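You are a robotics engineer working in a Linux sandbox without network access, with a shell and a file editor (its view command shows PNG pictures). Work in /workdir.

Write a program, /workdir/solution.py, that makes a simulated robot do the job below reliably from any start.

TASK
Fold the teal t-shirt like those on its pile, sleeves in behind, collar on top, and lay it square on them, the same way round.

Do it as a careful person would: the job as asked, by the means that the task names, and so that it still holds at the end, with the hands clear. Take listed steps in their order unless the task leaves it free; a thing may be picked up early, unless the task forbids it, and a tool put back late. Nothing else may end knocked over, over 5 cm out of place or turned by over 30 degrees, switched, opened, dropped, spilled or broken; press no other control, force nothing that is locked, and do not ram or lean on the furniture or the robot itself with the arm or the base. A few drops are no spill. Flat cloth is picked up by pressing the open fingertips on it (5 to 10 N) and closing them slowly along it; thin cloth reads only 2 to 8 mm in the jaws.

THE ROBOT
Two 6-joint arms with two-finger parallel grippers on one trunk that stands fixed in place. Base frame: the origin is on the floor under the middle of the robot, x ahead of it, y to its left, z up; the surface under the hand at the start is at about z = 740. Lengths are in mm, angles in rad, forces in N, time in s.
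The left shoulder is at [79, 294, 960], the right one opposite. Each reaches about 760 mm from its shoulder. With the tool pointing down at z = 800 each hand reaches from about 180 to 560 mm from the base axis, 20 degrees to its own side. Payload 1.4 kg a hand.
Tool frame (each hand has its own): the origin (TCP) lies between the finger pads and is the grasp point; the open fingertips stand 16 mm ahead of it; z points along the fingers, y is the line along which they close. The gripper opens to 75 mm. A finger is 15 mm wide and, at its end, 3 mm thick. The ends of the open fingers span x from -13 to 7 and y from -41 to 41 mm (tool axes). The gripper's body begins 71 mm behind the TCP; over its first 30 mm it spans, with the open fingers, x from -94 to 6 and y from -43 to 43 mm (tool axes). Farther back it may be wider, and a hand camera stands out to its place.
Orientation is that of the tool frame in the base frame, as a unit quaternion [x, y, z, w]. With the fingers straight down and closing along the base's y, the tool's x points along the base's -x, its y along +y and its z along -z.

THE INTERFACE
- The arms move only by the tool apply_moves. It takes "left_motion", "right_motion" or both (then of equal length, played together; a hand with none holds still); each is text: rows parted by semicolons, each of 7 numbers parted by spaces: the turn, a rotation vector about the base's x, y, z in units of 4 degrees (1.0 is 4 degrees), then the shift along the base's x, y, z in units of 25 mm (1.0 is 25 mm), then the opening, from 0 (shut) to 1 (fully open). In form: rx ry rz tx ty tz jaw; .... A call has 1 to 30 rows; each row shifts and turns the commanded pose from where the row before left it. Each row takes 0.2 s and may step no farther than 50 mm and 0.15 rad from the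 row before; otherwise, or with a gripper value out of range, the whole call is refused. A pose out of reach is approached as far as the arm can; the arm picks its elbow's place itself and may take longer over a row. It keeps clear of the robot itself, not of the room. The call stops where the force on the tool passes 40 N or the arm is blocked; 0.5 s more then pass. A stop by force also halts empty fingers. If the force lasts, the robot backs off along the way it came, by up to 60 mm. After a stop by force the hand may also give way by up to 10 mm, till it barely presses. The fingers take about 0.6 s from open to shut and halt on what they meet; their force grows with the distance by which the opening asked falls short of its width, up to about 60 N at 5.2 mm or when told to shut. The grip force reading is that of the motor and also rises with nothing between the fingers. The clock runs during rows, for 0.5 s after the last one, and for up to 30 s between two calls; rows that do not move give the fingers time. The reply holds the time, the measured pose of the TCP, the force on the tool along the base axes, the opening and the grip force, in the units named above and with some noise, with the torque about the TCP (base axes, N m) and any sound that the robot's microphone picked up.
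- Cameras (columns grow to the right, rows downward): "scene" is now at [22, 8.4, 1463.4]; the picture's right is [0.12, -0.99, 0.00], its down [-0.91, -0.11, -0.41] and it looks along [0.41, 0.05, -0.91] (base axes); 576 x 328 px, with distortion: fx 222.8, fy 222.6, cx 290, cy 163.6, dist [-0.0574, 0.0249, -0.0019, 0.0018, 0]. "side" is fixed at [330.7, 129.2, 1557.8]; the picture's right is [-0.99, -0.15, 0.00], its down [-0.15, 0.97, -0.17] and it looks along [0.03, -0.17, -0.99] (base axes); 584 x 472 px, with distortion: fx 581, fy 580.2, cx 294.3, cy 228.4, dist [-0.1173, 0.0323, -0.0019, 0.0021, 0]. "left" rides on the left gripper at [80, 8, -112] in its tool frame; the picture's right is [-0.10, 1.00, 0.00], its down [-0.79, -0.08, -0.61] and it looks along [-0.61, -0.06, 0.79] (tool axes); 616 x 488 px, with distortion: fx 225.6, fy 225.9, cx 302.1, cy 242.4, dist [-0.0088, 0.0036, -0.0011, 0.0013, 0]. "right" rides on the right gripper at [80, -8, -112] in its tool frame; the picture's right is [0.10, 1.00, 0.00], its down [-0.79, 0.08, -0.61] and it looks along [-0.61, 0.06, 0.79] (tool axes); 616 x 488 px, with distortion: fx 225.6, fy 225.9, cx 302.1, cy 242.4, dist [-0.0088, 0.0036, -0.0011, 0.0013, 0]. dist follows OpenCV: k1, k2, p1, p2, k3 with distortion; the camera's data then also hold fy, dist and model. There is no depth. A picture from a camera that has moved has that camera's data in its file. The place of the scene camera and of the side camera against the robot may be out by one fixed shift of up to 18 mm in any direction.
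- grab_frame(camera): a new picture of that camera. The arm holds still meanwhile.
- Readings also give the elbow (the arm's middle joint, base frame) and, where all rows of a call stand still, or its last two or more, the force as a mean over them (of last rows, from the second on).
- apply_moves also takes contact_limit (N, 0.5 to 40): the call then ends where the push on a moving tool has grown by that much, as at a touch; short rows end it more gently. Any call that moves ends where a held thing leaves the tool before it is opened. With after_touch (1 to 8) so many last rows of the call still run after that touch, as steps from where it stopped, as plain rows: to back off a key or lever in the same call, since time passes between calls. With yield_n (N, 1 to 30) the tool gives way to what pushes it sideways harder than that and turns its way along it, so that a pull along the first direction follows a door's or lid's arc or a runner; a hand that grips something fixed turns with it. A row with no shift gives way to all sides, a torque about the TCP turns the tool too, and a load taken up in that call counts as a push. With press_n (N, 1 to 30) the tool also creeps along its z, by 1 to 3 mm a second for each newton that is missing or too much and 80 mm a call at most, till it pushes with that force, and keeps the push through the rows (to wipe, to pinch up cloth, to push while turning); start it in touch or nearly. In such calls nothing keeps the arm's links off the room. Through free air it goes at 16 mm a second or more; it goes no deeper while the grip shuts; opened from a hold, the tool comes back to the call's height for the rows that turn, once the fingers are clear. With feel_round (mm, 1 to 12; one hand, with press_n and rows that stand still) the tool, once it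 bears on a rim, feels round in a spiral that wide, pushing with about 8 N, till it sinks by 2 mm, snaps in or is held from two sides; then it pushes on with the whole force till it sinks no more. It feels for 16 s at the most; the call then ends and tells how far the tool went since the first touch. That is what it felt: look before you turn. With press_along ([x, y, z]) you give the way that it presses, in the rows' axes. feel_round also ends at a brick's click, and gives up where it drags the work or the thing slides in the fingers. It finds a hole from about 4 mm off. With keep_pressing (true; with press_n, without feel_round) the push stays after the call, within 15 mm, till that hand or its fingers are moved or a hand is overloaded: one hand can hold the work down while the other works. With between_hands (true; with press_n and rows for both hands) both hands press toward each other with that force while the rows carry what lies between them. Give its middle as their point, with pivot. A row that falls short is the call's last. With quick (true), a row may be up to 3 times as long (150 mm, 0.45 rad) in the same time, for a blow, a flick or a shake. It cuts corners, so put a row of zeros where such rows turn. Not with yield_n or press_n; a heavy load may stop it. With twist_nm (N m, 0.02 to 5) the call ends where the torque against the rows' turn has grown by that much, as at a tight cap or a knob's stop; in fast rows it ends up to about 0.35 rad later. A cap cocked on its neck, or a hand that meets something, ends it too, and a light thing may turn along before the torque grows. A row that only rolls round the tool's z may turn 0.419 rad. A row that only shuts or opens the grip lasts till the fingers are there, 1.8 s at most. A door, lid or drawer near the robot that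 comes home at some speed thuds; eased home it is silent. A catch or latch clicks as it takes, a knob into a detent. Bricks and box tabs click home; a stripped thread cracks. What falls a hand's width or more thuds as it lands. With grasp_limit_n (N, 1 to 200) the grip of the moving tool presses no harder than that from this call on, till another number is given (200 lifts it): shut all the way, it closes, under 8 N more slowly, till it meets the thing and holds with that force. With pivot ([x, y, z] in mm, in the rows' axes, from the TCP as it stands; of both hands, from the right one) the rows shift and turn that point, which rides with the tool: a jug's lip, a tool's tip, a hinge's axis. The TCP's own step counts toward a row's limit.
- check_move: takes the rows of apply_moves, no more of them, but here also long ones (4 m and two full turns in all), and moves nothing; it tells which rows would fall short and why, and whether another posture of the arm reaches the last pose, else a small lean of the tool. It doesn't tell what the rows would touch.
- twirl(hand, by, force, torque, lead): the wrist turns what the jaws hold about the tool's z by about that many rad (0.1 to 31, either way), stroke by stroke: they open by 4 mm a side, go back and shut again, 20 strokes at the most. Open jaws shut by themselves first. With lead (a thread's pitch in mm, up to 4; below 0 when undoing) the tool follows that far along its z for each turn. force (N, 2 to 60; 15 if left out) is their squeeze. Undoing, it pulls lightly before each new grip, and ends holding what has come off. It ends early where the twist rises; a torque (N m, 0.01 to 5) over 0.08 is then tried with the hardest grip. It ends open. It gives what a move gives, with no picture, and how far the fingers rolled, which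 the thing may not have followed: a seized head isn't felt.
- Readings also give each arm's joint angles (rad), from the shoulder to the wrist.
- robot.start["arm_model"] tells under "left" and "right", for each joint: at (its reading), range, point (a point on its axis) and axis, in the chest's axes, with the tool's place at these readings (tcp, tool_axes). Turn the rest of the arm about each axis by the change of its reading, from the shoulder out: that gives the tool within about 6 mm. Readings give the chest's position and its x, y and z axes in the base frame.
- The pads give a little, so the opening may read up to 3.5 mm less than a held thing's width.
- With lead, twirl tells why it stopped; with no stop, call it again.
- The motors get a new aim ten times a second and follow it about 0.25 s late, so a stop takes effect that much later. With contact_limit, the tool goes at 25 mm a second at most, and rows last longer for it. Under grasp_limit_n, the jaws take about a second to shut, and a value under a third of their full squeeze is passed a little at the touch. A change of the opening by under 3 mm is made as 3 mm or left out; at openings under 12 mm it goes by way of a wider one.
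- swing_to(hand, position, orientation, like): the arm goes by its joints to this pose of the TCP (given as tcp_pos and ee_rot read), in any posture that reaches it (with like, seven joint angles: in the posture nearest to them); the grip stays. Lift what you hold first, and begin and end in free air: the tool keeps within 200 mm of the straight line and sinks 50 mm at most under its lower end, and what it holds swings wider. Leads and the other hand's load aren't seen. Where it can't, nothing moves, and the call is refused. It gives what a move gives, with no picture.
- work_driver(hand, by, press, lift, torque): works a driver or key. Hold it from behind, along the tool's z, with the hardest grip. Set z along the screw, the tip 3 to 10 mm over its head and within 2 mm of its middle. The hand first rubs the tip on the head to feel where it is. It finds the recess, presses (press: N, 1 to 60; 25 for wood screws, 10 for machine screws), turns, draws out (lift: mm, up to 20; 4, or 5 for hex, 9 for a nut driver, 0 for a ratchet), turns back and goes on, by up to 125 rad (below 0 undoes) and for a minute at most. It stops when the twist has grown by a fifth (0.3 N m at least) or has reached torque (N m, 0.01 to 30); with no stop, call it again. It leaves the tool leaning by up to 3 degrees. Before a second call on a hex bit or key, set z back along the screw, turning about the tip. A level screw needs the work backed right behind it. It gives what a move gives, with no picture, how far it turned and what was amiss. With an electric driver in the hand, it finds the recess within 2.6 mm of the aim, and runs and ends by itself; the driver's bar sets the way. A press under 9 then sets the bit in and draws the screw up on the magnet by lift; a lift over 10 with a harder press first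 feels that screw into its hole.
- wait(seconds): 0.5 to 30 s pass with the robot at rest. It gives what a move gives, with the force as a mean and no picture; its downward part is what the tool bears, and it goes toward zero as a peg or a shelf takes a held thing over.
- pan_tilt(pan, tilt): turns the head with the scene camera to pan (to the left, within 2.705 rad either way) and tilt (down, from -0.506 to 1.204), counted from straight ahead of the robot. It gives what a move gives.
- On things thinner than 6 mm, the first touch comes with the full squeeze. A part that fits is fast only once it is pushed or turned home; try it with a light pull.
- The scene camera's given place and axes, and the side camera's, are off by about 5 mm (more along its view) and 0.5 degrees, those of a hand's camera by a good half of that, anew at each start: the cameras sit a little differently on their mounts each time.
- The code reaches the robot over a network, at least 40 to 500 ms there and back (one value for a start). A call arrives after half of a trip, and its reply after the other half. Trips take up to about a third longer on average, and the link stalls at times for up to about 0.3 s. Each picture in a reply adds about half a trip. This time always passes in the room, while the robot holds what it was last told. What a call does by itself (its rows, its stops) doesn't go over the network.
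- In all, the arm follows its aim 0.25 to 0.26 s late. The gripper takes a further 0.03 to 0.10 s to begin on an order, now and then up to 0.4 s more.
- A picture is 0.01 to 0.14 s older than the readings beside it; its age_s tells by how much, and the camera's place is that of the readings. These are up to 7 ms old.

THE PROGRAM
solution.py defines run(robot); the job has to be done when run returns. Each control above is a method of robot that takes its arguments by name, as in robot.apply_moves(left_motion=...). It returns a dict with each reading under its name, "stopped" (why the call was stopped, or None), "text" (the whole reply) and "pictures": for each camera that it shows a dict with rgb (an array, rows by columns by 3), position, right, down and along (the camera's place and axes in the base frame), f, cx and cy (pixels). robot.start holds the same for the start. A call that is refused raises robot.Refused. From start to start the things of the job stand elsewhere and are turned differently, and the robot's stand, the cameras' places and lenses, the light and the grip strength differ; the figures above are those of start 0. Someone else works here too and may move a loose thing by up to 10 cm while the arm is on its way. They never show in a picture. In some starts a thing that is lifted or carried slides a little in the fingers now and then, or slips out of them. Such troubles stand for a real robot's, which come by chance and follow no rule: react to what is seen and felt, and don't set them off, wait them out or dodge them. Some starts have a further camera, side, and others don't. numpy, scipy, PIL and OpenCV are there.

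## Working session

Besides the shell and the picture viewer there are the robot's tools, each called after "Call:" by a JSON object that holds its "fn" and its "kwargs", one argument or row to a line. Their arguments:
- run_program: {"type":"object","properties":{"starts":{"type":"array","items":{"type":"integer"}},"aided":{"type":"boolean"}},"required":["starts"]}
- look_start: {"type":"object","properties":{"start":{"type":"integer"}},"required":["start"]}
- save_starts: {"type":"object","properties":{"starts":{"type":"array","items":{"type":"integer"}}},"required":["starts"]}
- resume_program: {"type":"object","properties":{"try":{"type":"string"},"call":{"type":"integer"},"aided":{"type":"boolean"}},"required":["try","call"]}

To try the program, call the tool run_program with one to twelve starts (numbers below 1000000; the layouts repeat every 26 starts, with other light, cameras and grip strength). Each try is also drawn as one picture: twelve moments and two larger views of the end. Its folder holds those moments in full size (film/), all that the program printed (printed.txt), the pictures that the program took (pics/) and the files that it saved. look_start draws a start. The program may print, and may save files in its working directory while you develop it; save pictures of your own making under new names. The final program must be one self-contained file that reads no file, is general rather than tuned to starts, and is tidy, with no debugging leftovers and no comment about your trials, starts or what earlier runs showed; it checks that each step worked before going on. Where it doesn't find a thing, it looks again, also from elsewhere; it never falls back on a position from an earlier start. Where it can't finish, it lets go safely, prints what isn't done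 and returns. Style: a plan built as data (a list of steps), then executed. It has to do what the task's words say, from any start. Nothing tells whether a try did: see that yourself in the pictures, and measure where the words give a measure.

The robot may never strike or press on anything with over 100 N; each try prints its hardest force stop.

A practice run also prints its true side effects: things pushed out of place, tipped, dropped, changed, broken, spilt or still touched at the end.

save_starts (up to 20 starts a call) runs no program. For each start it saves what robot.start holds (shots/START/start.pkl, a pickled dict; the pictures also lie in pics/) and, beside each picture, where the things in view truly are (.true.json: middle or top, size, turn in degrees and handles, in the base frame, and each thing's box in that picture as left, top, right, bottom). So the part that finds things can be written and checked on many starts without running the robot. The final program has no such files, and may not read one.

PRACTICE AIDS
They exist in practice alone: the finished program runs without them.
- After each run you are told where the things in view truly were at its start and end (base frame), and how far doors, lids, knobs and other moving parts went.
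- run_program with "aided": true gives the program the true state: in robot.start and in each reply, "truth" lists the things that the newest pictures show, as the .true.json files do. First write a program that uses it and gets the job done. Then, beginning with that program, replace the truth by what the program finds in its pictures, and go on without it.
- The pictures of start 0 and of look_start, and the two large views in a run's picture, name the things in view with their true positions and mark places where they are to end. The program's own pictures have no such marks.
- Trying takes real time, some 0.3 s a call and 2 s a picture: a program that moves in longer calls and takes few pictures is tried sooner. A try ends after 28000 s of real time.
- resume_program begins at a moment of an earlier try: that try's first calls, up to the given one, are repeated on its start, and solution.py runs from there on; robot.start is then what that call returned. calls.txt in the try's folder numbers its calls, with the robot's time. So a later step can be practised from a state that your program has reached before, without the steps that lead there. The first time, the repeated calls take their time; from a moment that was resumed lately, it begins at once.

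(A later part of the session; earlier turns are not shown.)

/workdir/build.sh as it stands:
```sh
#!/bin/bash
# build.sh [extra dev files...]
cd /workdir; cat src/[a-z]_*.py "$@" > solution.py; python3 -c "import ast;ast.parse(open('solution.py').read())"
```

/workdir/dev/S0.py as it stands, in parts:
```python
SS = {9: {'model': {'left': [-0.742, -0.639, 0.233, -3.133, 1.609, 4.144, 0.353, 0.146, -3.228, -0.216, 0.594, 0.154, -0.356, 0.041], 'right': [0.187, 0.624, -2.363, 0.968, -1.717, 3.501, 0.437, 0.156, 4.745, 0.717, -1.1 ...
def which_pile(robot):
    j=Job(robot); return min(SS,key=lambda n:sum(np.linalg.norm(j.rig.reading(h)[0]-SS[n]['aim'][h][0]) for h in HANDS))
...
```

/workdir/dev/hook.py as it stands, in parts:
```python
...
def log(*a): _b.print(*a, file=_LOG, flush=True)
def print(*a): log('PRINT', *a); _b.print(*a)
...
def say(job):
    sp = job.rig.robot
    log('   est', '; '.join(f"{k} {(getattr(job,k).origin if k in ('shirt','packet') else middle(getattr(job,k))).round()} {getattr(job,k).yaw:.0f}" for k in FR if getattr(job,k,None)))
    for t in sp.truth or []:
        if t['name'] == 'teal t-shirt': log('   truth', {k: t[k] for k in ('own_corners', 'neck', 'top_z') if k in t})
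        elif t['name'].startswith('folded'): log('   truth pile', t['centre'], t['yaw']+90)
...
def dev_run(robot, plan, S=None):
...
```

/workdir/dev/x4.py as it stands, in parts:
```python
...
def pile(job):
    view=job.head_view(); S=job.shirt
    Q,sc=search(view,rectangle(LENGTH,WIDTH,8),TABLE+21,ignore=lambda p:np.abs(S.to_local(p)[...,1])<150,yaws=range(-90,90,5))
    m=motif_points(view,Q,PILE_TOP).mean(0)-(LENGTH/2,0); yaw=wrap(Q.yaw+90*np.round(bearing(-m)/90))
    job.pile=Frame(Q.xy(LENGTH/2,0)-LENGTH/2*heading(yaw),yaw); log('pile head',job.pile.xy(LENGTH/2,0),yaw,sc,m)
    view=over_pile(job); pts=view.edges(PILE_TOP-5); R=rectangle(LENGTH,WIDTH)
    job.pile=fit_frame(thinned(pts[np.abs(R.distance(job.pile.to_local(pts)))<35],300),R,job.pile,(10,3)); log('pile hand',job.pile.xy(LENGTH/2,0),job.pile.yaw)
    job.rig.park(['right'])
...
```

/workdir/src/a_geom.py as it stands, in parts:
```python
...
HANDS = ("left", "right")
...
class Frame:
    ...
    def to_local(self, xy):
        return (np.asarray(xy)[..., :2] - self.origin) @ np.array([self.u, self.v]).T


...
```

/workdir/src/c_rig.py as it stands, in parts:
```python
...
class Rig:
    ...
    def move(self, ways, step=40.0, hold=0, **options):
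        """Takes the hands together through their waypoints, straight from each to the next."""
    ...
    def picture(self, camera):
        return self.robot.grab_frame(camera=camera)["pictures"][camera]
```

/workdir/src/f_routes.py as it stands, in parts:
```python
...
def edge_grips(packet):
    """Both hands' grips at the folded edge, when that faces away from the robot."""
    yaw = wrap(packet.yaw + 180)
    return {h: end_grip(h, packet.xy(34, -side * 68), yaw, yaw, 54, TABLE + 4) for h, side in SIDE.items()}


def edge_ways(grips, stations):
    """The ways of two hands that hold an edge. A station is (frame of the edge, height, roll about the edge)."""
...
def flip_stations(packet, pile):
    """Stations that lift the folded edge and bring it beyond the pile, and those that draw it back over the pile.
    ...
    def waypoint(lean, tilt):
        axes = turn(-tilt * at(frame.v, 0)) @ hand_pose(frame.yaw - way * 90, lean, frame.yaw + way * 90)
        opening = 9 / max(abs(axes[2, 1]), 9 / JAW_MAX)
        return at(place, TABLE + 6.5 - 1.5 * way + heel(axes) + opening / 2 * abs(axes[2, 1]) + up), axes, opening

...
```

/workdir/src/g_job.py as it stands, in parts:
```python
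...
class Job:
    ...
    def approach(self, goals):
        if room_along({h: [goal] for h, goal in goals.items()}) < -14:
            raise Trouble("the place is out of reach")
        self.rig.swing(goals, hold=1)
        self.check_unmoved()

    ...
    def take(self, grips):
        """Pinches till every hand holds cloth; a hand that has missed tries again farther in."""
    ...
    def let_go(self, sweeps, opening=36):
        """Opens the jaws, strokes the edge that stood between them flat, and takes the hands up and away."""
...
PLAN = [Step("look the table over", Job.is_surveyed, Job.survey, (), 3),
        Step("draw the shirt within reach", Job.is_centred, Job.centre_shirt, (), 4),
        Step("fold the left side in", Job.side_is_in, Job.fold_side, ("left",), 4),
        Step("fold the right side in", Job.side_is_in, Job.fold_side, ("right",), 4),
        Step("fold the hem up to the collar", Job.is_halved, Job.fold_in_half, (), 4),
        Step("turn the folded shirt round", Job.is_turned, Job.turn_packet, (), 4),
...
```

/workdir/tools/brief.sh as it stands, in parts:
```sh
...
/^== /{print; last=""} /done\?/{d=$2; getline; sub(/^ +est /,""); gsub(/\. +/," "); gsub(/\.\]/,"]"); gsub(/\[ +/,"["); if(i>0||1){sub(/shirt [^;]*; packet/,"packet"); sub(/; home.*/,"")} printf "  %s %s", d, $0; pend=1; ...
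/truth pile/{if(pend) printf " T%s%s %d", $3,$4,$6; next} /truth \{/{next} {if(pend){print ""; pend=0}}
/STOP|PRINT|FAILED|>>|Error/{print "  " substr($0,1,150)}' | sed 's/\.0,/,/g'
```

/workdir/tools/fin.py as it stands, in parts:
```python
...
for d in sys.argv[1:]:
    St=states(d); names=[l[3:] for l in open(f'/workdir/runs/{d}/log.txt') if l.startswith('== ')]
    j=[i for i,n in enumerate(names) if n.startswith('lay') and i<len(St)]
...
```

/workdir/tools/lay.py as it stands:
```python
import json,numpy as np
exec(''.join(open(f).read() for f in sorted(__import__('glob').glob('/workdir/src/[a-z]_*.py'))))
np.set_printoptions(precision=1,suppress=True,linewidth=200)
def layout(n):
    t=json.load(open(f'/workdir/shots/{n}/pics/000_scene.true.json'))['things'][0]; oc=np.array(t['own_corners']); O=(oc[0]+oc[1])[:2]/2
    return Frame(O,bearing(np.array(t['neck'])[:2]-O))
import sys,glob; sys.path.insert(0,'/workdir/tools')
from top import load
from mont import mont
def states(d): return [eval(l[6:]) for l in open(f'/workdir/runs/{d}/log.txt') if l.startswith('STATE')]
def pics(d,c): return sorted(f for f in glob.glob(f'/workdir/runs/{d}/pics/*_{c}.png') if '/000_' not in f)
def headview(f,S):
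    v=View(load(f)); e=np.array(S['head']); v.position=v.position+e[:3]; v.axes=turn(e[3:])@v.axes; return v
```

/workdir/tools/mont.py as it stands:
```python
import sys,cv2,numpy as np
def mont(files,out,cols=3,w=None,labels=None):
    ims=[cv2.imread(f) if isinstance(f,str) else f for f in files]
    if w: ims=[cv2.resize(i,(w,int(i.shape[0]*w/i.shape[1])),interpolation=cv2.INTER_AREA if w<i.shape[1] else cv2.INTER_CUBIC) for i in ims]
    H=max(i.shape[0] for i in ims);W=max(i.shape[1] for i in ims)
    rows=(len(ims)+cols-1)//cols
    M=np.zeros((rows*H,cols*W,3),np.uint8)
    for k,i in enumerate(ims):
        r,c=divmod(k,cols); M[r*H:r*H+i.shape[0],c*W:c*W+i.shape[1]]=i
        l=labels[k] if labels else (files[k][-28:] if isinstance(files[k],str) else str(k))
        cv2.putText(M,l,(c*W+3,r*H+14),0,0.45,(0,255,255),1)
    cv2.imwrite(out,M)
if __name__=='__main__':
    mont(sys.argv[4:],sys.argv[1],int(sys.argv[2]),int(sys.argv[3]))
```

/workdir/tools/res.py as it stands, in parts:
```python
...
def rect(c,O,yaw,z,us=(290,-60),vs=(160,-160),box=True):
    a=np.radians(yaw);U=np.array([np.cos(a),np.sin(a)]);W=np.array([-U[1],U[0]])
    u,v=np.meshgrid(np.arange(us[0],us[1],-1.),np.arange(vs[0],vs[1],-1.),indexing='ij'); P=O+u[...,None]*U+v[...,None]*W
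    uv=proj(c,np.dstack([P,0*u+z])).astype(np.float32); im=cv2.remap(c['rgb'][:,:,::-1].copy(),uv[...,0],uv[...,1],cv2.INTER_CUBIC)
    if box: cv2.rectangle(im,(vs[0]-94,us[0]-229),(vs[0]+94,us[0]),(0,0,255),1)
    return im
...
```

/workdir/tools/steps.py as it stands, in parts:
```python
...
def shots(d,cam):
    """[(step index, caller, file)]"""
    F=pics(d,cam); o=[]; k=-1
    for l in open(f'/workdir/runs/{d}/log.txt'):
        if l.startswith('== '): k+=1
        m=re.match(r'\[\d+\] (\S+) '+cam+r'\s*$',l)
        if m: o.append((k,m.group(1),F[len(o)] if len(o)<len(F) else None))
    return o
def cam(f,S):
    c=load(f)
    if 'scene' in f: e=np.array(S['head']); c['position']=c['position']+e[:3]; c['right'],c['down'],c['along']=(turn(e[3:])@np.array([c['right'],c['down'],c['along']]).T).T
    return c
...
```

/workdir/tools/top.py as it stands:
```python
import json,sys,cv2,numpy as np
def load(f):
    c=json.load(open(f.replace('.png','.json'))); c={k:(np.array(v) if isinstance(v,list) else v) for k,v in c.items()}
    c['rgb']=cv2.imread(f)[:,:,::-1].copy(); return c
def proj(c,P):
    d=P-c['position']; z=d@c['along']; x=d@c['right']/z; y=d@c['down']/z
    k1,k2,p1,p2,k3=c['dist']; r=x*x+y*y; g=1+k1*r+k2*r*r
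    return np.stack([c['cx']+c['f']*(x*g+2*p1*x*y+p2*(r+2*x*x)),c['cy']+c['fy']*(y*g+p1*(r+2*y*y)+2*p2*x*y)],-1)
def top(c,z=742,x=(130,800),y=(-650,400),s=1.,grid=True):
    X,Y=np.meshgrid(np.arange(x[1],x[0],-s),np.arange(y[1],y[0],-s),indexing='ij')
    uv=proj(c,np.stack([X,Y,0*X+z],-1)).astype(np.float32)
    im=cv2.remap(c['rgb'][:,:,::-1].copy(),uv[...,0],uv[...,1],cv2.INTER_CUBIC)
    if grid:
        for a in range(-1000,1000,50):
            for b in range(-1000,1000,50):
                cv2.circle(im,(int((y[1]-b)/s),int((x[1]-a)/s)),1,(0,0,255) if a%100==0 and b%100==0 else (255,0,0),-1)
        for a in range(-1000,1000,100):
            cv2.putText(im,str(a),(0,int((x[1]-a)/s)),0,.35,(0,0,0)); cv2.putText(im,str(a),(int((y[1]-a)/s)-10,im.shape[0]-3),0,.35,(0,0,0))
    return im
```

View /workdir/view/a.png

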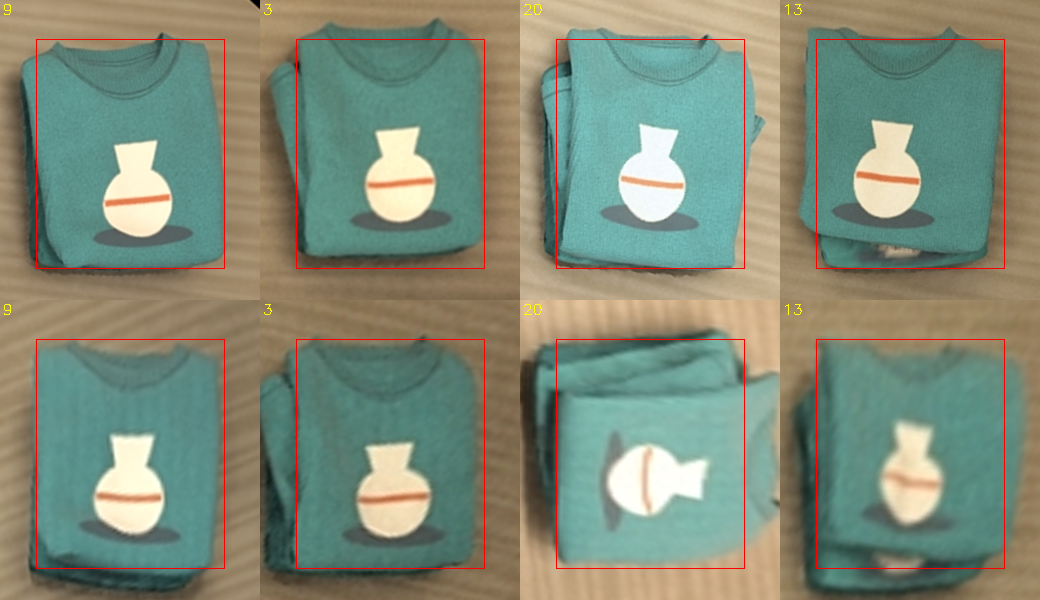

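```bash
cd /workdir && cat tools/zoom.py; cat > /tmp/v.py <<'E'
exec(open('/workdir/tools/steps.py').read().split("if __name__")[0])
from res import rect
rows=[[],[]]
for d in sys.argv[1:]:
    St=states(d); S=St[0]
    c='side' if pics(d,'side') else 'scene'
    f=[f for i,w,f in shots(d,c) if i==0 and w.startswith('side<')][0]
    rows[0].append(rect(cam(f,S),np.array(S['packet'][:2]),S['packet'][2],755,(268,-32),(130,-130))[::-1,::-1])
    f=[f for i,w,f in shots(d,'scene') if w.startswith('head_view<lay')][0]
    C=cam(f,S); P=np.array(S['pile'][:2])+180*np.array([np.cos(np.radians(S['pile'][2])),np.sin(np.radians(S['pile'][2]))])
    u,v=proj(C,np.array([[*P,800.]]))[0].astype(int)
    rows[1].append(cv2.resize(C['rgb'][v-50:v+40,u-52:u+52,::-1],(260,225),interpolation=cv2.INTER_CUBIC))
cv2.imwrite('/workdir/view/a.png',np.vstack([np.hstack(r) for r in rows]))
E
python3 /tmp/v.py 027_start9 031_start3 032_start20 033_start13
```

```text
# zoom.py NNN starts steps : close top views after steps, in the frame of the thing worked on (side camera if there is one)
exec(open('/workdir/tools/steps.py').read().split("if __name__")[0])
from res import rect
rows=[]
for k in eval(sys.argv[3]):
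    row=[]
    for s in sys.argv[2].split(','):
        d=f'{sys.argv[1]}_start{s}'; St=states(d); k0=int(os.environ.get('K0',0)); j=k-k0
        if j>=len(St): row.append(np.zeros((330,280,3),np.uint8)); continue
        S=St[j]; z=795 if k>=7 else 752; F=S['pile'] if k>=7 else S['packet'] if k>=4 else S['shirt']
        c='side' if k<8 and pics(d,'side') and not os.environ.get('HEAD') else 'scene'
        f=[f for i,w,f in shots(d,c) if i==j and w.startswith('side<')][0]
        im=rect(cam(f,S),np.array(F[:2]),F[2],z,(280,-50) if k>=4 else (490,-30),(140,-140),box=k>=4); cv2.putText(im,f'{s}:{k}',(2,14),0,.5,(0,255,255)); row.append(im)
    rows.append(np.hstack(row))
cv2.imwrite('/workdir/view/a.png',np.vstack(rows))Traceback (most recent call last):
  File "/tmp/v.py", line 11, in <module>
    u,v=proj(C,np.array([[*P,800.]]))[0].astype(int)
        ^^^^
NameError: name 'proj' is not defined
```

View /workdir/view/a.png

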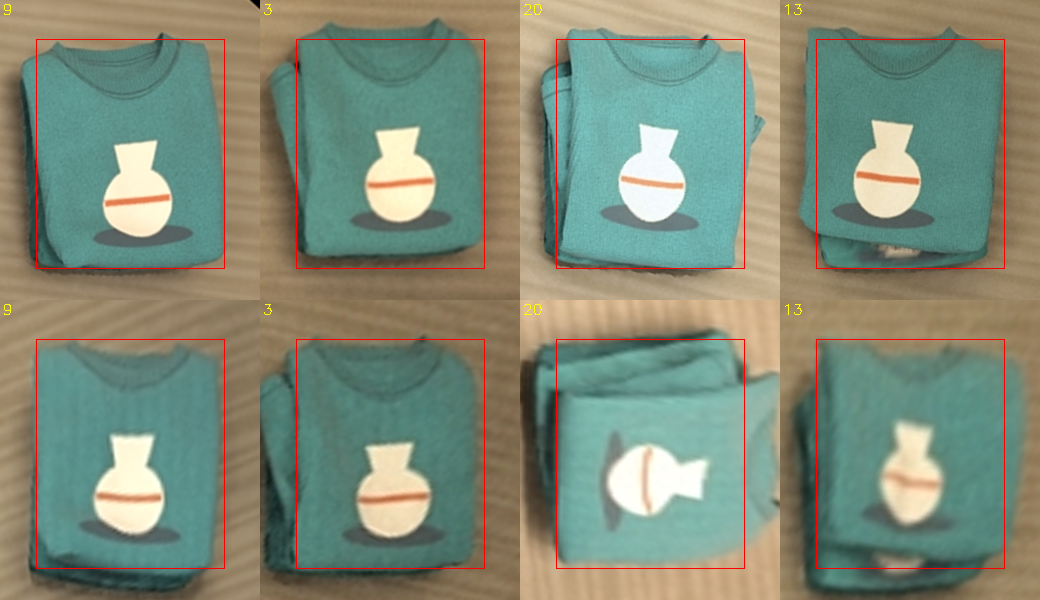

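```bash
cd /workdir && sed -i 's/^from res import rect/from res import rect; from top import proj/' /tmp/v.py && cp /tmp/v.py tools/hang.py && python3 tools/hang.py 027_start9 031_start3 032_start20 033_start13
```

```text
(no output)
```

View /workdir/view/a.png

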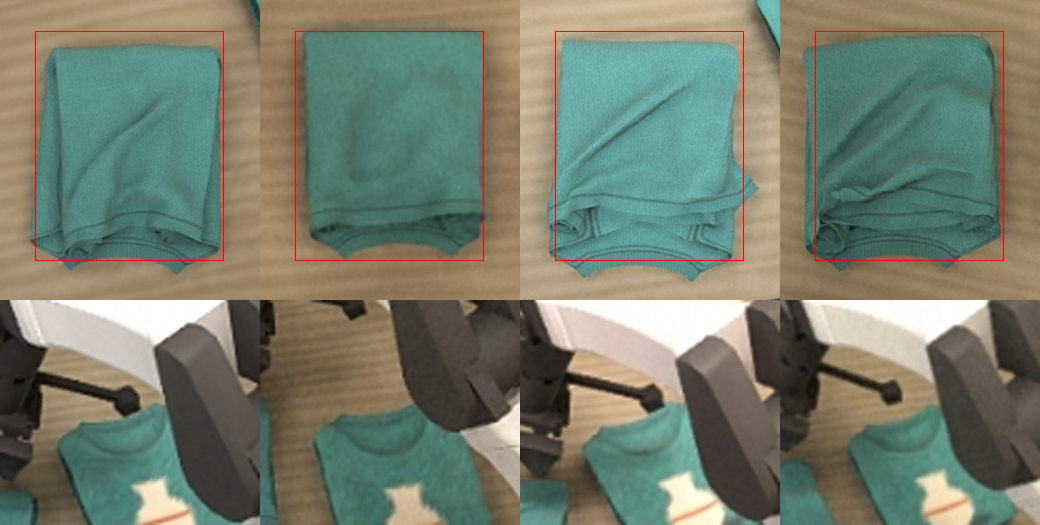

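```bash
cd /workdir && cat > tools/corn.py <<'E'
# corn.py RUN... : true own corners after each step, in the frame of the thing worked on
import sys,numpy as np
for d in sys.argv[1:]:
    L=open(f'/workdir/runs/{d}/log.txt').read().split('\n'); name=None; S=None; print(d)
    for i,l in enumerate(L):
        if l.startswith('== '): name=l[3:14]
        if l.startswith('STATE'):
            S=eval(l[6:]); T=[x for x in L[i:i+9] if x.startswith('   truth {')]
            if not T: continue
            T=eval(T[0][9:]); F=S['pile'] if S['laid'] else S['packet'] or S['shirt']
            P=[x for x in L[i:i+9] if x.startswith('   truth pile')]
            a=np.radians(F[2]); O=np.array(F[:2])
            if S['laid'] and P:
                c=eval(P[0][14:P[0].index(']')+1]); a=np.radians(float(P[0].split()[-1])); O=np.array(c[:2])-114.5*np.array([np.cos(a),np.sin(a)])
            R=np.array([[np.cos(a),np.sin(a)],[-np.sin(a),np.cos(a)]])
            f=lambda p:'(%4.0f%5.0f%3.0f)'%(*(R@(np.array(p[:2])-O)),p[2]-740)
            print('  %-11s'%name,*[f(p) for p in T['own_corners']],'neck',f(T['neck']),'top',T['top_z']-740)
E
python3 tools/corn.py 025_start3 031_start3 025_start9 027_start9 025_start20 032_start20 025_start13 033_start13 | grep -v -e "look the" -e "slide the p.*XX"
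```

```text
025_start3
  draw the sh (   0 -169  2) (   2  164  2) ( 346  240  6) ( 342 -240  6) neck ( 426   -6  2) top 16.0
  fold the le (   2 -163  2) (   7   70  6) ( 345  -70 11) ( 340 -230  6) neck ( 428    5  2) top 26.0
  fold the ri (   4  -87  8) (   6   69  6) ( 343  -71 10) ( 340   59 16) neck ( 428    1  2) top 26.0
  fold the he ( 193  -69 30) ( 185   68 19) ( 127  -69  6) ( 116   61 10) neck ( 208    8  2) top 39.0
  turn the fo ( 200  -63 27) ( 192   72 19) ( 131  -68  7) ( 124   64 10) neck ( 216    7  2) top 35.0
  slide the p ( 201  -58 27) ( 191   77 19) ( 132  -63  7) ( 123   69 10) neck ( 216   12  2) top 35.0
  lay the shi ( 222   64 49) ( 182  -48 55) ( 171   44 56) ( 137  -73 63) neck ( 232  -46 36) top 78.0
  slide the p ( 224   57 50) ( 180  -55 55) ( 171   38 56) ( 134  -78 63) neck ( 231  -54 36) top 78.0
031_start3
  slide the p ( 201  -58 27) ( 191   77 19) ( 132  -63  7) ( 123   69 10) neck ( 215   12  2) top 35.0
  lay the shi ( 199   93 45) ( 196  -62 48) ( 150   69 58) ( 146  -59 61) neck ( 235   -2 42) top 72.0
  slide the p ( 196   93 46) ( 192  -61 48) ( 147   70 58) ( 142  -59 60) neck ( 231   -1 41) top 72.0
025_start9
  draw the sh (  -7 -169  2) ( -10  164  2) ( 336  252  3) ( 339 -253  3) neck ( 426    0  2) top 8.0
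  fold the le (  -7 -169  2) (   2   61  6) ( 349  -56 14) ( 338 -253  2) neck ( 424   -0  2) top 22.0
  fold the ri (  -1  -69 11) (   3   70  6) ( 351  -30 17) ( 346   53 17) neck ( 421   -3  2) top 27.0
  fold the he ( 187  -56 21) ( 175   50 21) ( 124  -30 12) ( 123   54 10) neck ( 195   -4  2) top 42.0
  turn the fo ( 214  -47 23) ( 202   58 21) ( 151  -28 13) ( 150   58 10) neck ( 223    2  2) top 41.0
  slide the p ( 219  -43 23) ( 198   61 21) ( 155  -29 13) ( 147   56 10) neck ( 224    6  2) top 41.0
  lay the shi ( 213   64 47) ( 185  -15 47) ( 176   37 61) ( 176  -48 61) neck ( 236   10 28) top 78.0
  slide the p ( 222   51 47) ( 189  -26 47) ( 184   26 60) ( 177  -59 60) neck ( 238   -5 24) top 78.0
027_start9
  slide the p ( 214  -47 23) ( 202   58 21) ( 151  -28 13) ( 151   57 10) neck ( 223    1  2) top 41.0
  lay the shi ( 191   52 46) ( 182  -41 47) ( 147   36 59) ( 152  -49 58) neck ( 219    8 43) top 75.0
  slide the p ( 195   52 46) ( 185  -42 47) ( 151   34 59) ( 154  -48 58) neck ( 222    8 43) top 75.0
025_start20
  draw the sh (  -5 -161  2) (   6  155 10) ( 342  247  2) ( 336 -255  2) neck ( 429   -5  2) top 21.0
  fold the le (  -5 -165  2) (  44  117  9) ( 346  -62 14) ( 338 -255  2) neck ( 424   -5  2) top 28.0
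  fold the ri (   6  -87 11) (  40  111  9) ( 346  -36 17) ( 343   54 21) neck ( 422   -9  2) top 29.0
  fold the he ( 164  -94 31) ( 138  102  1) ( 133  -36 14) ( 127   58 14) neck ( 207   -6  2) top 43.0
  turn the fo ( 189  -73 34) ( 162  115  2) ( 154  -29 14) ( 155   68 12) neck ( 232    1  2) top 42.0
  slide the p ( 189  -74 34) ( 162  114  2) ( 155  -30 14) ( 156   67 12) neck ( 233    0  2) top 42.0
032_start20
  slide the p ( 189  -73 34) ( 162  114  2) ( 154  -29 14) ( 155   68 12) neck ( 232    1  2) top 42.0
  lay the shi ( 190   64 44) ( 151 -121 43) ( 163   21 51) ( 157  -78 56) neck ( 234  -25 33) top 76.0
  slide the p ( 186  -76 44) (  -3  -58 11) ( 135  -55 51) (  35  -63 46) neck (  99 -135 32) top 76.0
025_start13
  draw the sh (  -0 -172  2) (  -9  154  3) ( 328  253  2) ( 337 -251  2) neck ( 421    3  2) top 12.0
  fold the le (  -2 -187  2) (  13   64 21) ( 336  -41 11) ( 337 -256  2) neck ( 410  -11  2) top 30.0
  fold the ri ( -10  -75  7) (  15   68 21) ( 332  -37 12) ( 333   58 16) neck ( 411  -13  2) top 30.0
  fold the he ( 171  -65 30) ( 180   69 14) ( 120  -39 11) ( 119   56 10) neck ( 196  -14  2) top 45.0
  turn the fo ( 209  -61 28) ( 212   74 11) ( 156  -35 11) ( 155   59  9) neck ( 233  -10  2) top 45.0
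  slide the p ( 208  -61 28) ( 212   74 11) ( 156  -35 11) ( 155   60  9) neck ( 233   -9  2) top 45.0
  lay the shi ( 213   83 33) ( 221  -29 42) ( 187   50 59) ( 179  -43 66) neck ( 238   19 17) top 76.0
  slide the p ( 229   75 34) ( 231  -39 42) ( 201   43 58) ( 186  -51 66) neck ( 248    9 16) top 76.0
033_start13
  slide the p ( 208  -61 28) ( 212   75 11) ( 156  -35 11) ( 154   60  9) neck ( 233   -9  2) top 45.0
  lay the shi ( 201   64 47) ( 197  -67 50) ( 163   35 56) ( 150  -59 59) neck ( 225    5 30) top 76.0
  slide the p ( 215   53 48) ( 206  -79 49) ( 177   25 55) ( 160  -68 59) neck ( 238   -8 29) top 76.0
```

```bash
cd /workdir && python3 tools/zoom.py 025 9,3,20,13,1 '[3]' && cp view/a.png /tmp/a1.png && python3 tools/zoom.py 025 9,3,20,13,1 '[4]' && python3 -c "
import cv2,numpy as np
a=cv2.imread('/tmp/a1.png');b=cv2.imread('view/a.png');im=np.vstack([a,b]);cv2.imwrite('view/a.png',cv2.resize(im,None,fx=.8,fy=.8,interpolation=cv2.INTER_AREA))"
```

```text
(no output)
```

View /workdir/view/a.png

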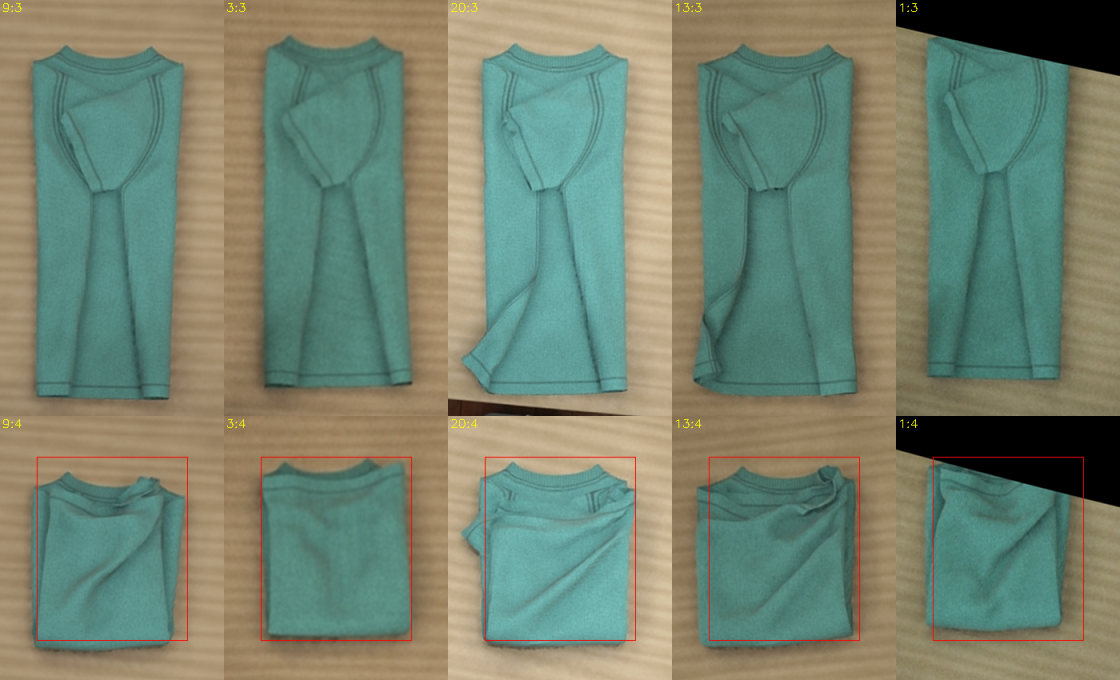

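```bash
cd /workdir && cat tools/sec.sh; for s in 9 3 13; do tools/sec.sh 025_start$s 4 200 | grep -v -e scene -e "   " -e STATE -e side; done; cat src/b_arm.py | sed -n 1,82p
```

```text
#!/bin/bash
# sec.sh RUN stepindex : that step's log, compact
awk -v k=$2 '/^== /{i++} i==k+1' /workdir/runs/$1/log.txt | grep -v -e '^STATE' -e 'swing<park' -e ' scene *$' -e ' side *$' -e 'cpu' | sed -e 's/<[a-z_]*//' -e 's/  */ /g' -e "s/'own_corners': //" -e 's/\.0\b//g' | cut -c1-${3:-200}
== fold the hem up to the collar
 done? False
 est shirt [271. 36.] -1; pile [ 424. -403.] -28; base [ 437. -405.] -30
 truth {[[269, -33, 751], [275, 106, 746], [621, 1, 757], [618, 84, 757]], 'neck': [692, 27, 742], 'top_z': 767}
 truth pile [423, -406, 771] -27
 truth pile [432, -403, 750] -29
[66] swing t=93 |l24 [277 115 811] e[-1 1 -5] F[ 1 -0 1] w40.3 g0 |r24 [277 -28 813] e[ 1 -2 -3] F[0 1 0] w40.3 g0
[68] pinch t=94 |l1 [279 114 773] e[ 1 -0 -4] F[ 0 -1 2] w40.3 g0 |r1 [277 -26 774] e[ 1 -1 -3] F[0 0 1] w40.3 g0
[69] pinch t=95 |l2 [279 115 750] e[ 0 1 -5] F[-0 0 1] w40.3 g0 |r2 [277 -27 752] e[ 1 -1 -3] F[-1 -1 0] w40.3 g0
[70] pinch t=96 |l4 [279 114 744] e[ 1 0 -11] F[-3 1 9] w40.3 g0 |r4 [278 -25 745] e[ 2 1 -10] F[-2 -4 12] w40.3 g0
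[71] pinch t=99 |l8 [292 112 744] e[ -4 -2 -10] F[-1 0 7] w2.9 g13 |r8 [291 -24 745] e[ -2 3 -10] F[-2 -1 8] w4.1 g20
[72] carry t=104 |l20 [653 100 766] e[ 1 -0 0] F[-3 1 1] w2.9 g12 |r20 [649 -40 767] e[-1 2 1] F[1 0 1] w4.1 g18
[73] let_go t=104 |l1 [653 100 766] e[ 1 -1 0] F[-1 -0 0] w35.7 g0 |r1 [649 -40 766] e[-1 1 0] F[ 0 -0 1] w36 g0
[74] let_go t=107 |l9 [688 100 848] e[-0 -0 -3] F[ 0 -0 0] w35.7 g0 |r9 [686 -42 847] e[ 0 -0 -4] F[ 2 1 -0] w36 g0
 done? True
 est shirt [271. 36.] -1; packet [495. 26.] 1; pile [ 424. -403.] -28; base [ 437. -405.] -30
 truth {[[683, -26, 761], [669, 80, 761], [620, -1, 752], [617, 83, 750]], 'neck': [690, 26, 742], 'top_z': 782}
 truth pile [423, -406, 771] -27
 truth pile [432, -403, 750] -29
 est shirt [271. 36.] -1; packet [495. 26.] 1; pile [ 424. -403.] -28; base [ 437. -405.] -30
 truth {[[683, -26, 761], [669, 80, 761], [620, -1, 752], [617, 83, 750]], 'neck': [690, 26, 742], 'top_z': 782}
 truth pile [423, -406, 771] -27
 truth pile [432, -403, 750] -29
== fold the hem up to the collar
 done? False
 est shirt [254. -12.] -1; pile [ 381. -456.] 21; base [ 385. -453.] 19
 truth {[[257, -99, 748], [260, 57, 746], [596, -86, 750], [594, 44, 756]], 'neck': [682, -15, 742], 'top_z': 766}
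 truth pile [382, -457, 771] 23
 truth pile [390, -450, 750] 21
[75] swing t=126 |l24 [261 56 811] e[ 1 -1 -5] F[-0 -0 0] w39.6 g0 |r24 [260 -81 811] e[ 1 2 -5] F[0 1 0] w39.8 g0
[77] pinch t=128 |l1 [261 55 774] e[ 1 -2 -4] F[0 0 0] w39.6 g0 |r1 [261 -81 772] e[ 2 2 -6] F[ 0 -0 1] w39.8 g0
[78] pinch t=129 |l2 [262 54 751] e[ 1 -3 -3] F[ 0 -1 0] w39.6 g0 |r2 [261 -80 750] e[ 2 2 -5] F[-1 0 3] w39.8 g0
[79] pinch t=131 |l4 [262 54 749] e[ 1 -4 -6] F[-1 1 8] w39.6 g0 |r4 [261 -80 748] e[ 2 3 -6] F[-2 -2 9] w39.8 g0
[80] pinch t=133 |l8 [274 52 749] e[-4 -5 -6] F[-2 1 7] w3.1 g58 |r8 [274 -79 748] e[-3 4 -7] F[-2 -1 8] w3.1 g58
[81] carry t=138 |l20 [634 57 765] e[-0 -2 -1] F[-1 -0 0] w2.9 g58 |r20 [632 -81 767] e[-1 2 1] F[-0 -0 1] w2.9 g58
[82] let_go t=140 |l1 [636 56 766] e[ 1 -3 -0] F[ 2 -1 1] w35.8 g0 |r1 [633 -82 767] e[-0 1 1] F[-1 1 1] w36 g0
[83] let_go t=142 |l9 [670 58 847] e[ 0 -1 -4] F[ 3 -1 0] w35.8 g0 |r9 [669 -82 848] e[ 0 2 -2] F[-0 -0 -1] w36 g0
 done? True
 est shirt [254. -12.] -1; packet [470. -10.] -3; pile [ 381. -456.] 21; base [ 385. -453.] 19
 truth {[[659, -89, 770], [658, 48, 759], [593, -86, 746], [589, 45, 750]], 'neck': [678, -13, 742], 'top_z': 779}
 truth pile [382, -457, 771] 23
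 truth pile [390, -450, 750] 21
 est shirt [254. -12.] -1; packet [470. -10.] -3; pile [ 381. -456.] 21; base [ 385. -453.] 19
 truth {[[659, -89, 770], [658, 48, 759], [593, -86, 746], [589, 45, 750]], 'neck': [678, -13, 742], 'top_z': 779}
 truth pile [382, -457, 771] 23
 truth pile [390, -450, 750] 21
== fold the hem up to the collar
 done? False
 est shirt [286. 10.] -4; pile [ 514. -540.] 2; base [ 528. -540.] 0
 truth {[[271, -64, 747], [305, 77, 761], [615, -49, 752], [622, 45, 756]], 'neck': [695, -31, 742], 'top_z': 770}
 truth pile [518, -539, 771] 5
 truth pile [530, -531, 750] 3
[96] swing t=193 |l23 [298 85 813] e[ 1 1 -3] F[-0 1 1] w40.3 g0 |r23 [289 -56 811] e[ 1 1 -5] F[-1 -0 -0] w39.6 g0
[98] pinch t=195 |l2 [297 84 776] e[ 1 0 -2] F[-0 -0 2] w40.3 g0 |r2 [288 -56 773] e[ 1 0 -4] F[-1 1 0] w39.6 g0
[99] pinch t=197 |l3 [298 83 753] e[ 2 -0 -2] F[-0 1 2] w40.3 g0 |r3 [289 -56 751] e[ 1 1 -3] F[-1 -0 5] w39.4 g0
[100] pinch t=199 |l4 [299 83 751] e[ 2 -0 -4] F[-1 0 8] w40.1 g0 |r4 [288 -56 751] e[ 1 1 -4] F[-1 -2 8] w39.4 g0
[101] pinch t=202 |l8 [311 82 749] e[-4 -0 -7] F[-2 1 8] w2.2 g55 |r8 [303 -54 751] e[-2 4 -4] F[-2 -1 7] w5.6 g11
[102] carry t=207 |l20 [673 51 772] e[ 3 -2 6] F[-1 -1 3] w2.2 g56 |r20 [660 -88 767] e[-0 1 1] F[-0 0 1] w5 g9
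[103] let_go t=208 |l1 [682 48 781] e[13 -5 15] F[-2 0 4] w36 g0 A4 q[0.4, 1.18, 0, 1.04, 0.16, 1.38, -1.34] want[-0.4, 1.18, 1.05, 0.21, -0.19, 1.33] |r1 [661 -88 767] e[1 1 1] F[-0 -1 1] w36 g0
[104] let_go t=211 |l9 [705 51 848] e[-0 1 -3] F[ 2 -2 -1] w36.2 g0 |r9 [696 -90 848] e[ 0 1 -3] F[ 2 0 -0] w36 g0
 done? True
 est shirt [286. 10.] -4; packet [522. 7.] -9; pile [ 514. -540.] 2; base [ 528. -540.] 0
 truth {[[680, -85, 770], [711, 46, 754], [634, -51, 751], [648, 43, 750]], 'neck': [713, -38, 742], 'top_z': 785}
 truth pile [518, -539, 771] 5
 truth pile [530, -531, 750] 3
 est shirt [286. 10.] -4; packet [522. 7.] -9; pile [ 514. -540.] 2; base [ 528. -540.] 0
 truth {[[680, -85, 770], [711, 46, 754], [634, -51, 751], [648, 43, 750]], 'neck': [713, -38, 742], 'top_z': 785}
 truth pile [518, -539, 771] 5
 truth pile [530, -531, 750] 3

# ---------------------------------------------------------------- the arm

ARM_BASE = {"left": vec(60, 300, 960), "right": vec(60, -300, 960)}
SHOULDER, UPPER_ARM, FOREARM, WRIST, ELBOW_BEND = 20.0, 264.0, 252.3, 74.0, 1.811
WRIST_TO_TIP = vec(43.6, 0, 182.5)      # in tool axes; poses below are those of the fingertips
TCP_TO_TIP = vec(0, 0, 16)
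JOINT_LIMITS = np.array([(-2.5, 2.5), (-1.5, 2.05), (0.25, 3.05), (-1.53, 1.53), (-1.5, 1.5), (-2.06, 2.06)])
PLATE = (vec(-100, -430, 840), vec(162, 430, 895))      # the robot's own mounting plate
# Balls that cover the hand, in tool axes from the fingertips: body, fingers, camera.
HAND_BALLS = np.array([(-44, 0, -141, 36), (-44, 25, -104, 34), (-44, -25, -104, 34), (-25, 0, -61, 28),
                       (85, 0, -136, 22), (35, 0, -156, 12)], float)
FINGERS_DOWN = np.diag([-1.0, 1.0, -1.0])


def hand_pose(yaw, lean=0.0, toward=0.0):
    """Tool axes: fingers down, closing across `yaw`, then pointed by `lean` degrees to the bearing `toward`."""
    return turn(lean * at(heading(toward - 90), 0)) @ turn(yaw * UP) @ FINGERS_DOWN


def forward(hand, q):
    """Fingertip position, tool axes and the places of shoulder, elbow, wrist and hand root."""
    out, across = vec(np.cos(q[0]), np.sin(q[0]), 0), vec(-np.sin(q[0]), np.cos(q[0]), 0)
    rise, pitch = ELBOW_BEND - q[1] - q[2], np.pi - q[1] - q[2] - q[3]
    down, ahead = np.sin(pitch) * out - np.cos(pitch) * UP, np.cos(pitch) * out + np.sin(pitch) * UP
    shoulder = ARM_BASE[hand] + SHOULDER * out
    elbow = shoulder + UPPER_ARM * (np.sin(q[1]) * out + np.cos(q[1]) * UP)
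    wrist = elbow + FOREARM * (np.cos(rise) * out + np.sin(rise) * UP)
    root = wrist + WRIST * down
    z = np.cos(q[4]) * down + np.sin(q[4]) * across
    beside = np.cos(q[4]) * across - np.sin(q[4]) * down
    axes = np.array([np.sin(q[5]) * beside - np.cos(q[5]) * ahead, np.cos(q[5]) * beside + np.sin(q[5]) * ahead, z]).T
    return root + axes @ WRIST_TO_TIP, axes, (shoulder, elbow, wrist, root, root + 50 * ahead)


def inverse(hand, tip, axes):
    """Joint angles for a pose, and by how many mm the arm could stretch farther."""
    root = tip - axes @ WRIST_TO_TIP - ARM_BASE[hand]
    swing = np.arctan2(root[1], root[0])
    out, across = vec(np.cos(swing), np.sin(swing), 0), vec(-np.sin(swing), np.cos(swing), 0)
    pitch = np.arctan2(axes[:, 2] @ out, -axes[2, 2])
    ahead = np.cos(pitch) * out + np.sin(pitch) * UP
    r, z = root @ out - WRIST * np.sin(pitch) - SHOULDER, root[2] + WRIST * np.cos(pitch)
    spare = UPPER_ARM + FOREARM - np.hypot(r, z)
    span = UPPER_ARM + FOREARM - max(spare, 0.01)
    lift = np.arctan2(z, r) + np.arccos(np.clip((UPPER_ARM**2 + span**2 - FOREARM**2) / (2 * UPPER_ARM * span), -1, 1))
    rise = np.arctan2(z - UPPER_ARM * np.sin(lift), r - UPPER_ARM * np.cos(lift))
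    shoulder = np.pi / 2 - lift
    elbow = ELBOW_BEND - rise - shoulder
    return vec(swing, shoulder, elbow, np.pi - pitch - shoulder - elbow,
               np.arcsin(np.clip(axes[:, 2] @ across, -1, 1)),
               np.arctan2(axes[:, 1] @ ahead, -axes[:, 0] @ ahead)), spare


def joint_error(q, model):
    """True minus read joint angles: a zero offset each, and the shoulder's and elbow's sag."""
    elbow_load = np.cos(ELBOW_BEND - q[1] - q[2]) + 0.35 * np.sin(q[1] + q[2] + q[3])
    return np.radians(model[:6] + vec(0, model[6] * (1.4 * np.sin(q[1]) + elbow_load), model[7] * elbow_load, 0, 0, 0))


def balls(hand, q):
    """Rows of x, y, z, radius that cover the arm beyond its shoulder."""
    tip, axes, (shoulder, elbow, wrist, root, motor) = forward(hand, q)
    arm = [(*(shoulder + (elbow - shoulder) * f), 45) for f in (0.5, 0.75)] + [(*elbow, 58)]
    arm += [(*(elbow + (wrist - elbow) * f), 42) for f in (0.25, 0.5, 0.75, 1)] + [(*root, 40), (*motor, 42)]
    return np.vstack([arm, np.c_[tip + HAND_BALLS[:, :3] @ axes.T, HAND_BALLS[:, 3]]])


def gap_between(a, b):
    return float(np.min(np.linalg.norm(a[:, None, :3] - b[None, :, :3], axis=2) - a[:, None, 3] - b[None, :, 3]))


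def slack(hand, tip, axes, floor=TABLE):
    """The room, in mm, that a pose leaves to the arm's limits, the plate and the floor, beyond a safe margin."""
    q, spare = inverse(hand, tip, axes)
    body = balls(hand, q)
    outside = np.maximum(np.maximum(PLATE[0] - body[:, :3], body[:, :3] - PLATE[1]), 0)
    return min(spare - 16,
               200 * np.min(np.minimum(q - JOINT_LIMITS[:, 0], JOINT_LIMITS[:, 1] - q)) - 24,
               np.min(np.linalg.norm(outside, axis=1) - body[:, 3]) - 18,
               np.min(body[:, 2] - body[:, 3]) - floor - 8)
```

```bash
cd /workdir && cat dev/mkall.py dev/which.py; cut -c1-150 dev/S0.py; cat tools/mont.py tools/lay.py; cat runs/031_start3/calls.txt | sed -n '100,125p' | cut -c1-80; ls runs/031_start3/pics
```

```text
import sys
# mkall.py NNN index starts -> SS dict of states, picked at run time by the hands' readings
out={}
for s in sys.argv[3].split(','):
    L=[l for l in open(f'/workdir/runs/{sys.argv[1]}_start{s}/log.txt') if l.startswith('STATE')]
    out[int(s)]=S=eval(L[int(sys.argv[2])][6:]); print(s,'call',S['n'],file=sys.stderr)
print('SS =',out)
print('''def which_pile(robot):
    j=Job(robot); return min(SS,key=lambda n:sum(np.linalg.norm(j.rig.reading(h)[0]-SS[n]['aim'][h][0]) for h in HANDS))''')
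KEYS={(222.8, 290.0): 0, (242.8, 290.0): 1, (232.6, 290.0): 2, (261.1, 290.0): 3, (255.2, 290.0): 4, (220.3, 290.0): 5, (216.4, 290.0): 6, (247.4, 290.0): 7, (226.2, 290.0): 8, (273.5, 290.0): 9, (275.5, 290.0): 10, (224.3, 290.0): 11, (248.9, 290.0): 12, (236.2, 290.0): 13, (240.4, 290.0): 14, (286.6, 290.0): 15, (242.7, 290.0): 16, (234.9, 290.0): 17, (277.6, 290.0): 18, (263.6, 290.0): 19, (259.9, 290.0): 20, (288.2, 290.0): 21, (247.7, 290.0): 22, (231.9, 290.0): 23, (209.6, 290.0): 24, (224.5, 290.0): 25, (208.5, 290.0): 26, (214.8, 290.0): 27, (285.2, 290.0): 28}
def which(robot):
    p=robot.start["pictures"]["scene"]; return KEYS.get((p["f"],p["cx"]))
SS = {9: {'model': {'left': [-0.742, -0.639, 0.233, -3.133, 1.609, 4.144, 0.353, 0.146, -3.228, -0.216, 0.594, 0.154, -0.356, 0.041], 'right': [0.187,
def which_pile(robot):
    j=Job(robot); return min(SS,key=lambda n:sum(np.linalg.norm(j.rig.reading(h)[0]-SS[n]['aim'][h][0]) for h in HANDS))
FROM,TO=6,9
import sys,cv2,numpy as np
def mont(files,out,cols=3,w=None,labels=None):
    ims=[cv2.imread(f) if isinstance(f,str) else f for f in files]
    if w: ims=[cv2.resize(i,(w,int(i.shape[0]*w/i.shape[1])),interpolation=cv2.INTER_AREA if w<i.shape[1] else cv2.INTER_CUBIC) for i in ims]
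    H=max(i.shape[0] for i in ims);W=max(i.shape[1] for i in ims)
    rows=(len(ims)+cols-1)//cols
    M=np.zeros((rows*H,cols*W,3),np.uint8)
    for k,i in enumerate(ims):
        r,c=divmod(k,cols); M[r*H:r*H+i.shape[0],c*W:c*W+i.shape[1]]=i
        l=labels[k] if labels else (files[k][-28:] if isinstance(files[k],str) else str(k))
        cv2.putText(M,l,(c*W+3,r*H+14),0,0.45,(0,255,255),1)
    cv2.imwrite(out,M)
if __name__=='__main__':
    mont(sys.argv[4:],sys.argv[1],int(sys.argv[2]),int(sys.argv[3]))
import json,numpy as np
exec(''.join(open(f).read() for f in sorted(__import__('glob').glob('/workdir/src/[a-z]_*.py'))))
np.set_printoptions(precision=1,suppress=True,linewidth=200)
def layout(n):
    t=json.load(open(f'/workdir/shots/{n}/pics/000_scene.true.json'))['things'][0]; oc=np.array(t['own_corners']); O=(oc[0]+oc[1])[:2]/2
    return Frame(O,bearing(np.array(t['neck'])[:2]-O))
import sys,glob; sys.path.insert(0,'/workdir/tools')
from top import load
from mont import mont
def states(d): return [eval(l[6:]) for l in open(f'/workdir/runs/{d}/log.txt') if l.startswith('STATE')]
def pics(d,c): return sorted(f for f in glob.glob(f'/workdir/runs/{d}/pics/*_{c}.png') if '/000_' not in f)
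def headview(f,S):
    v=View(load(f)); e=np.array(S['head']); v.position=v.position+e[:3]; v.axes=turn(e[3:])@v.axes; return v
100 183.8 s apply_moves
101 184.2 s grab_frame
102 184.7 s grab_frame
103 187.8 s apply_moves
104 188.1 s grab_frame
105 189.9 s apply_moves
106 196.8 s apply_moves
107 198.7 s apply_moves
108 200.7 s apply_moves
109 203.3 s apply_moves
110 203.7 s grab_frame
111 204.4 s grab_frame
112 205.9 s wait
113 206.3 s grab_frame
114 211.9 s apply_moves
115 212.3 s grab_frame
116 213.5 s apply_moves
117 214.8 s apply_moves
118 216.4 s apply_moves
119 218.0 s apply_moves
120 220.5 s apply_moves
121 227.3 s apply_moves
122 228.6 s apply_moves
123 228.9 s grab_frame
124 235.6 s apply_moves
125 236.8 s apply_moves
127_scene.json
127_scene.png
128_scene.json
128_scene.png
130_scene.json
130_scene.png
137_scene.json
137_scene.png
138_scene.json
138_scene.png
140_side.json
140_side.png
142_scene.json
142_scene.png
151_scene.json
151_scene.png
157_scene.json
157_scene.png
159_side.json
159_side.png
160_scene.json
160_scene.png
162_scene.json
162_scene.png
169_scene.json
169_scene.png
170_scene.json
170_scene.png
172_side.json
172_side.png
```

```bash
cd /workdir && cat > dev/x10.py <<'E'
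def snap(job,tag):
    ims=[]
    for c in ('left','right','side'):
        try: p=job.rig.picture(c)
        except Exception: continue
        im=np.asarray(p['rgb'])[:,:,::-1]
        cv2.imwrite(f'snap_{tag}_{c}.png',im)
    T=job.rig.robot.r.wait(seconds=0.5); job.rig.robot.n+=1
    for t in T.get('truth',[]):
        if t['name']=='teal t-shirt' and 'own_corners' in t: log('   SNAP',tag,*['(%4.0f%5.0f%4.0f)'%(*job.pile.to_local(np.array(p)),p[2]-740) for p in t['own_corners']+[t['neck']]])
def lay_on_pile(self):
    grips = edge_grips(self.packet)
    out, back = (edge_ways(grips, stations) for stations in flip_stations(self.packet, self.pile))
    snap(self,'0')
    self.approach({h: g.waypoint(70) for h, g in grips.items()})
    self.take(grips)
    part=lambda W,a,b:{h:w[a:b] for h,w in W.items()}
    self.rig.move(part(out,0,3),step=16); snap(self,'1')
    self.rig.move(part(out,3,5),step=16); snap(self,'2')
    self.rig.move(part(out,5,99),step=16); snap(self,'3')
    self.rig.move(part(back,0,2),step=14); snap(self,'4')
    self.rig.move(part(back,2,4),step=14); snap(self,'5')
    self.rig.move(part(back,4,99),step=14); snap(self,'6')
    self.laid = True
    self.let_go({h: -33 * self.pile.u for h in HANDS})
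PLAN[7]=PLAN[7]._replace(act=lay_on_pile)
def run(robot):
    n=which_pile(robot); dev_run(robot,PLAN[6:8],SS[n])
E
./build.sh dev/hook.py dev/S0.py dev/x10.py
```

```text
(no output)
```

Call:
{"fn": "resume_program", "kwargs": {
  "try": "025_start3",
  "call": 101,
  "aided": true
}}

```text
start 3: the program ran to its end; ended at 269 s after 58 calls; force stops 0; side effects: tee pile was pushed out of place; picture: runs/034_start3/film.png
truly, at the start (base frame, mm): teal t-shirt middle [425.0, -92.0, 742.0], its own corners (two of the hem, then the upper outer ends) [[214.0, -284.0, 742.0], [176.0, 47.0, 742.0], [511.0, 171.0, 743.0], [568.0, -330.0, 743.0]], the middle of its top edge [627.0, -69.0, 742.0], 100% lying open; folded teal t-shirt middle [382.0, -457.0, 771.0], turned -67.0 degrees; folded teal t-shirt middle [390.0, -450.0, 750.0], turned -69.0 degrees
truly, at the end (base frame, mm): teal t-shirt middle [336.0, -163.0, 794.0], its own corners (two of the hem, then the upper outer ends) [[425.0, -88.0, 787.0], [414.0, -225.0, 795.0], [375.0, -95.0, 804.0], [369.0, -221.0, 806.0]], the middle of its top edge [456.0, -167.0, 781.0], 28% lying open
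```

```bash
cd /workdir && grep SNAP runs/034_start3/log.txt; python3 - <<'E'
import sys,cv2; sys.path.insert(0,'tools')
from mont import mont
ims=[cv2.imread(f'runs/034_start3/snap_{t}_{c}.png')[60:440,90:530] for c in ('left','right') for t in '1235']
mont(ims,'view/a.png',4,280,[c+t for c in 'LR' for t in '1235'])
E
```

```text
   SNAP 0 ( 101  307  27) ( 101  172  19) ( 170  306   7) ( 169  174  10) (  81  238   2)
   SNAP 1 ( 216  293  25) ( 227  160  18) ( 281  299  18) ( 287  168  23) ( 202  225   2)
   SNAP 2 ( 272  202  26) ( 223   97  25) ( 333  182  11) ( 277   64  29) ( 232  151   2)
   SNAP 3 ( 304   89  24) ( 249  -15  27) ( 365   64  11) ( 299  -51  20) ( 263   43   2)
   SNAP 4 ( 286   82  11) ( 245  -17  24) ( 299   69  44) ( 274  -55  33) ( 261   34   2)
   SNAP 5 ( 240   75  31) ( 239  -57  48) ( 206   69  65) ( 200  -57  72) ( 264   -1  13)
   SNAP 6 ( 200   78  46) ( 193  -60  55) ( 154   70  64) ( 148  -57  67) ( 236   -0  37)
```

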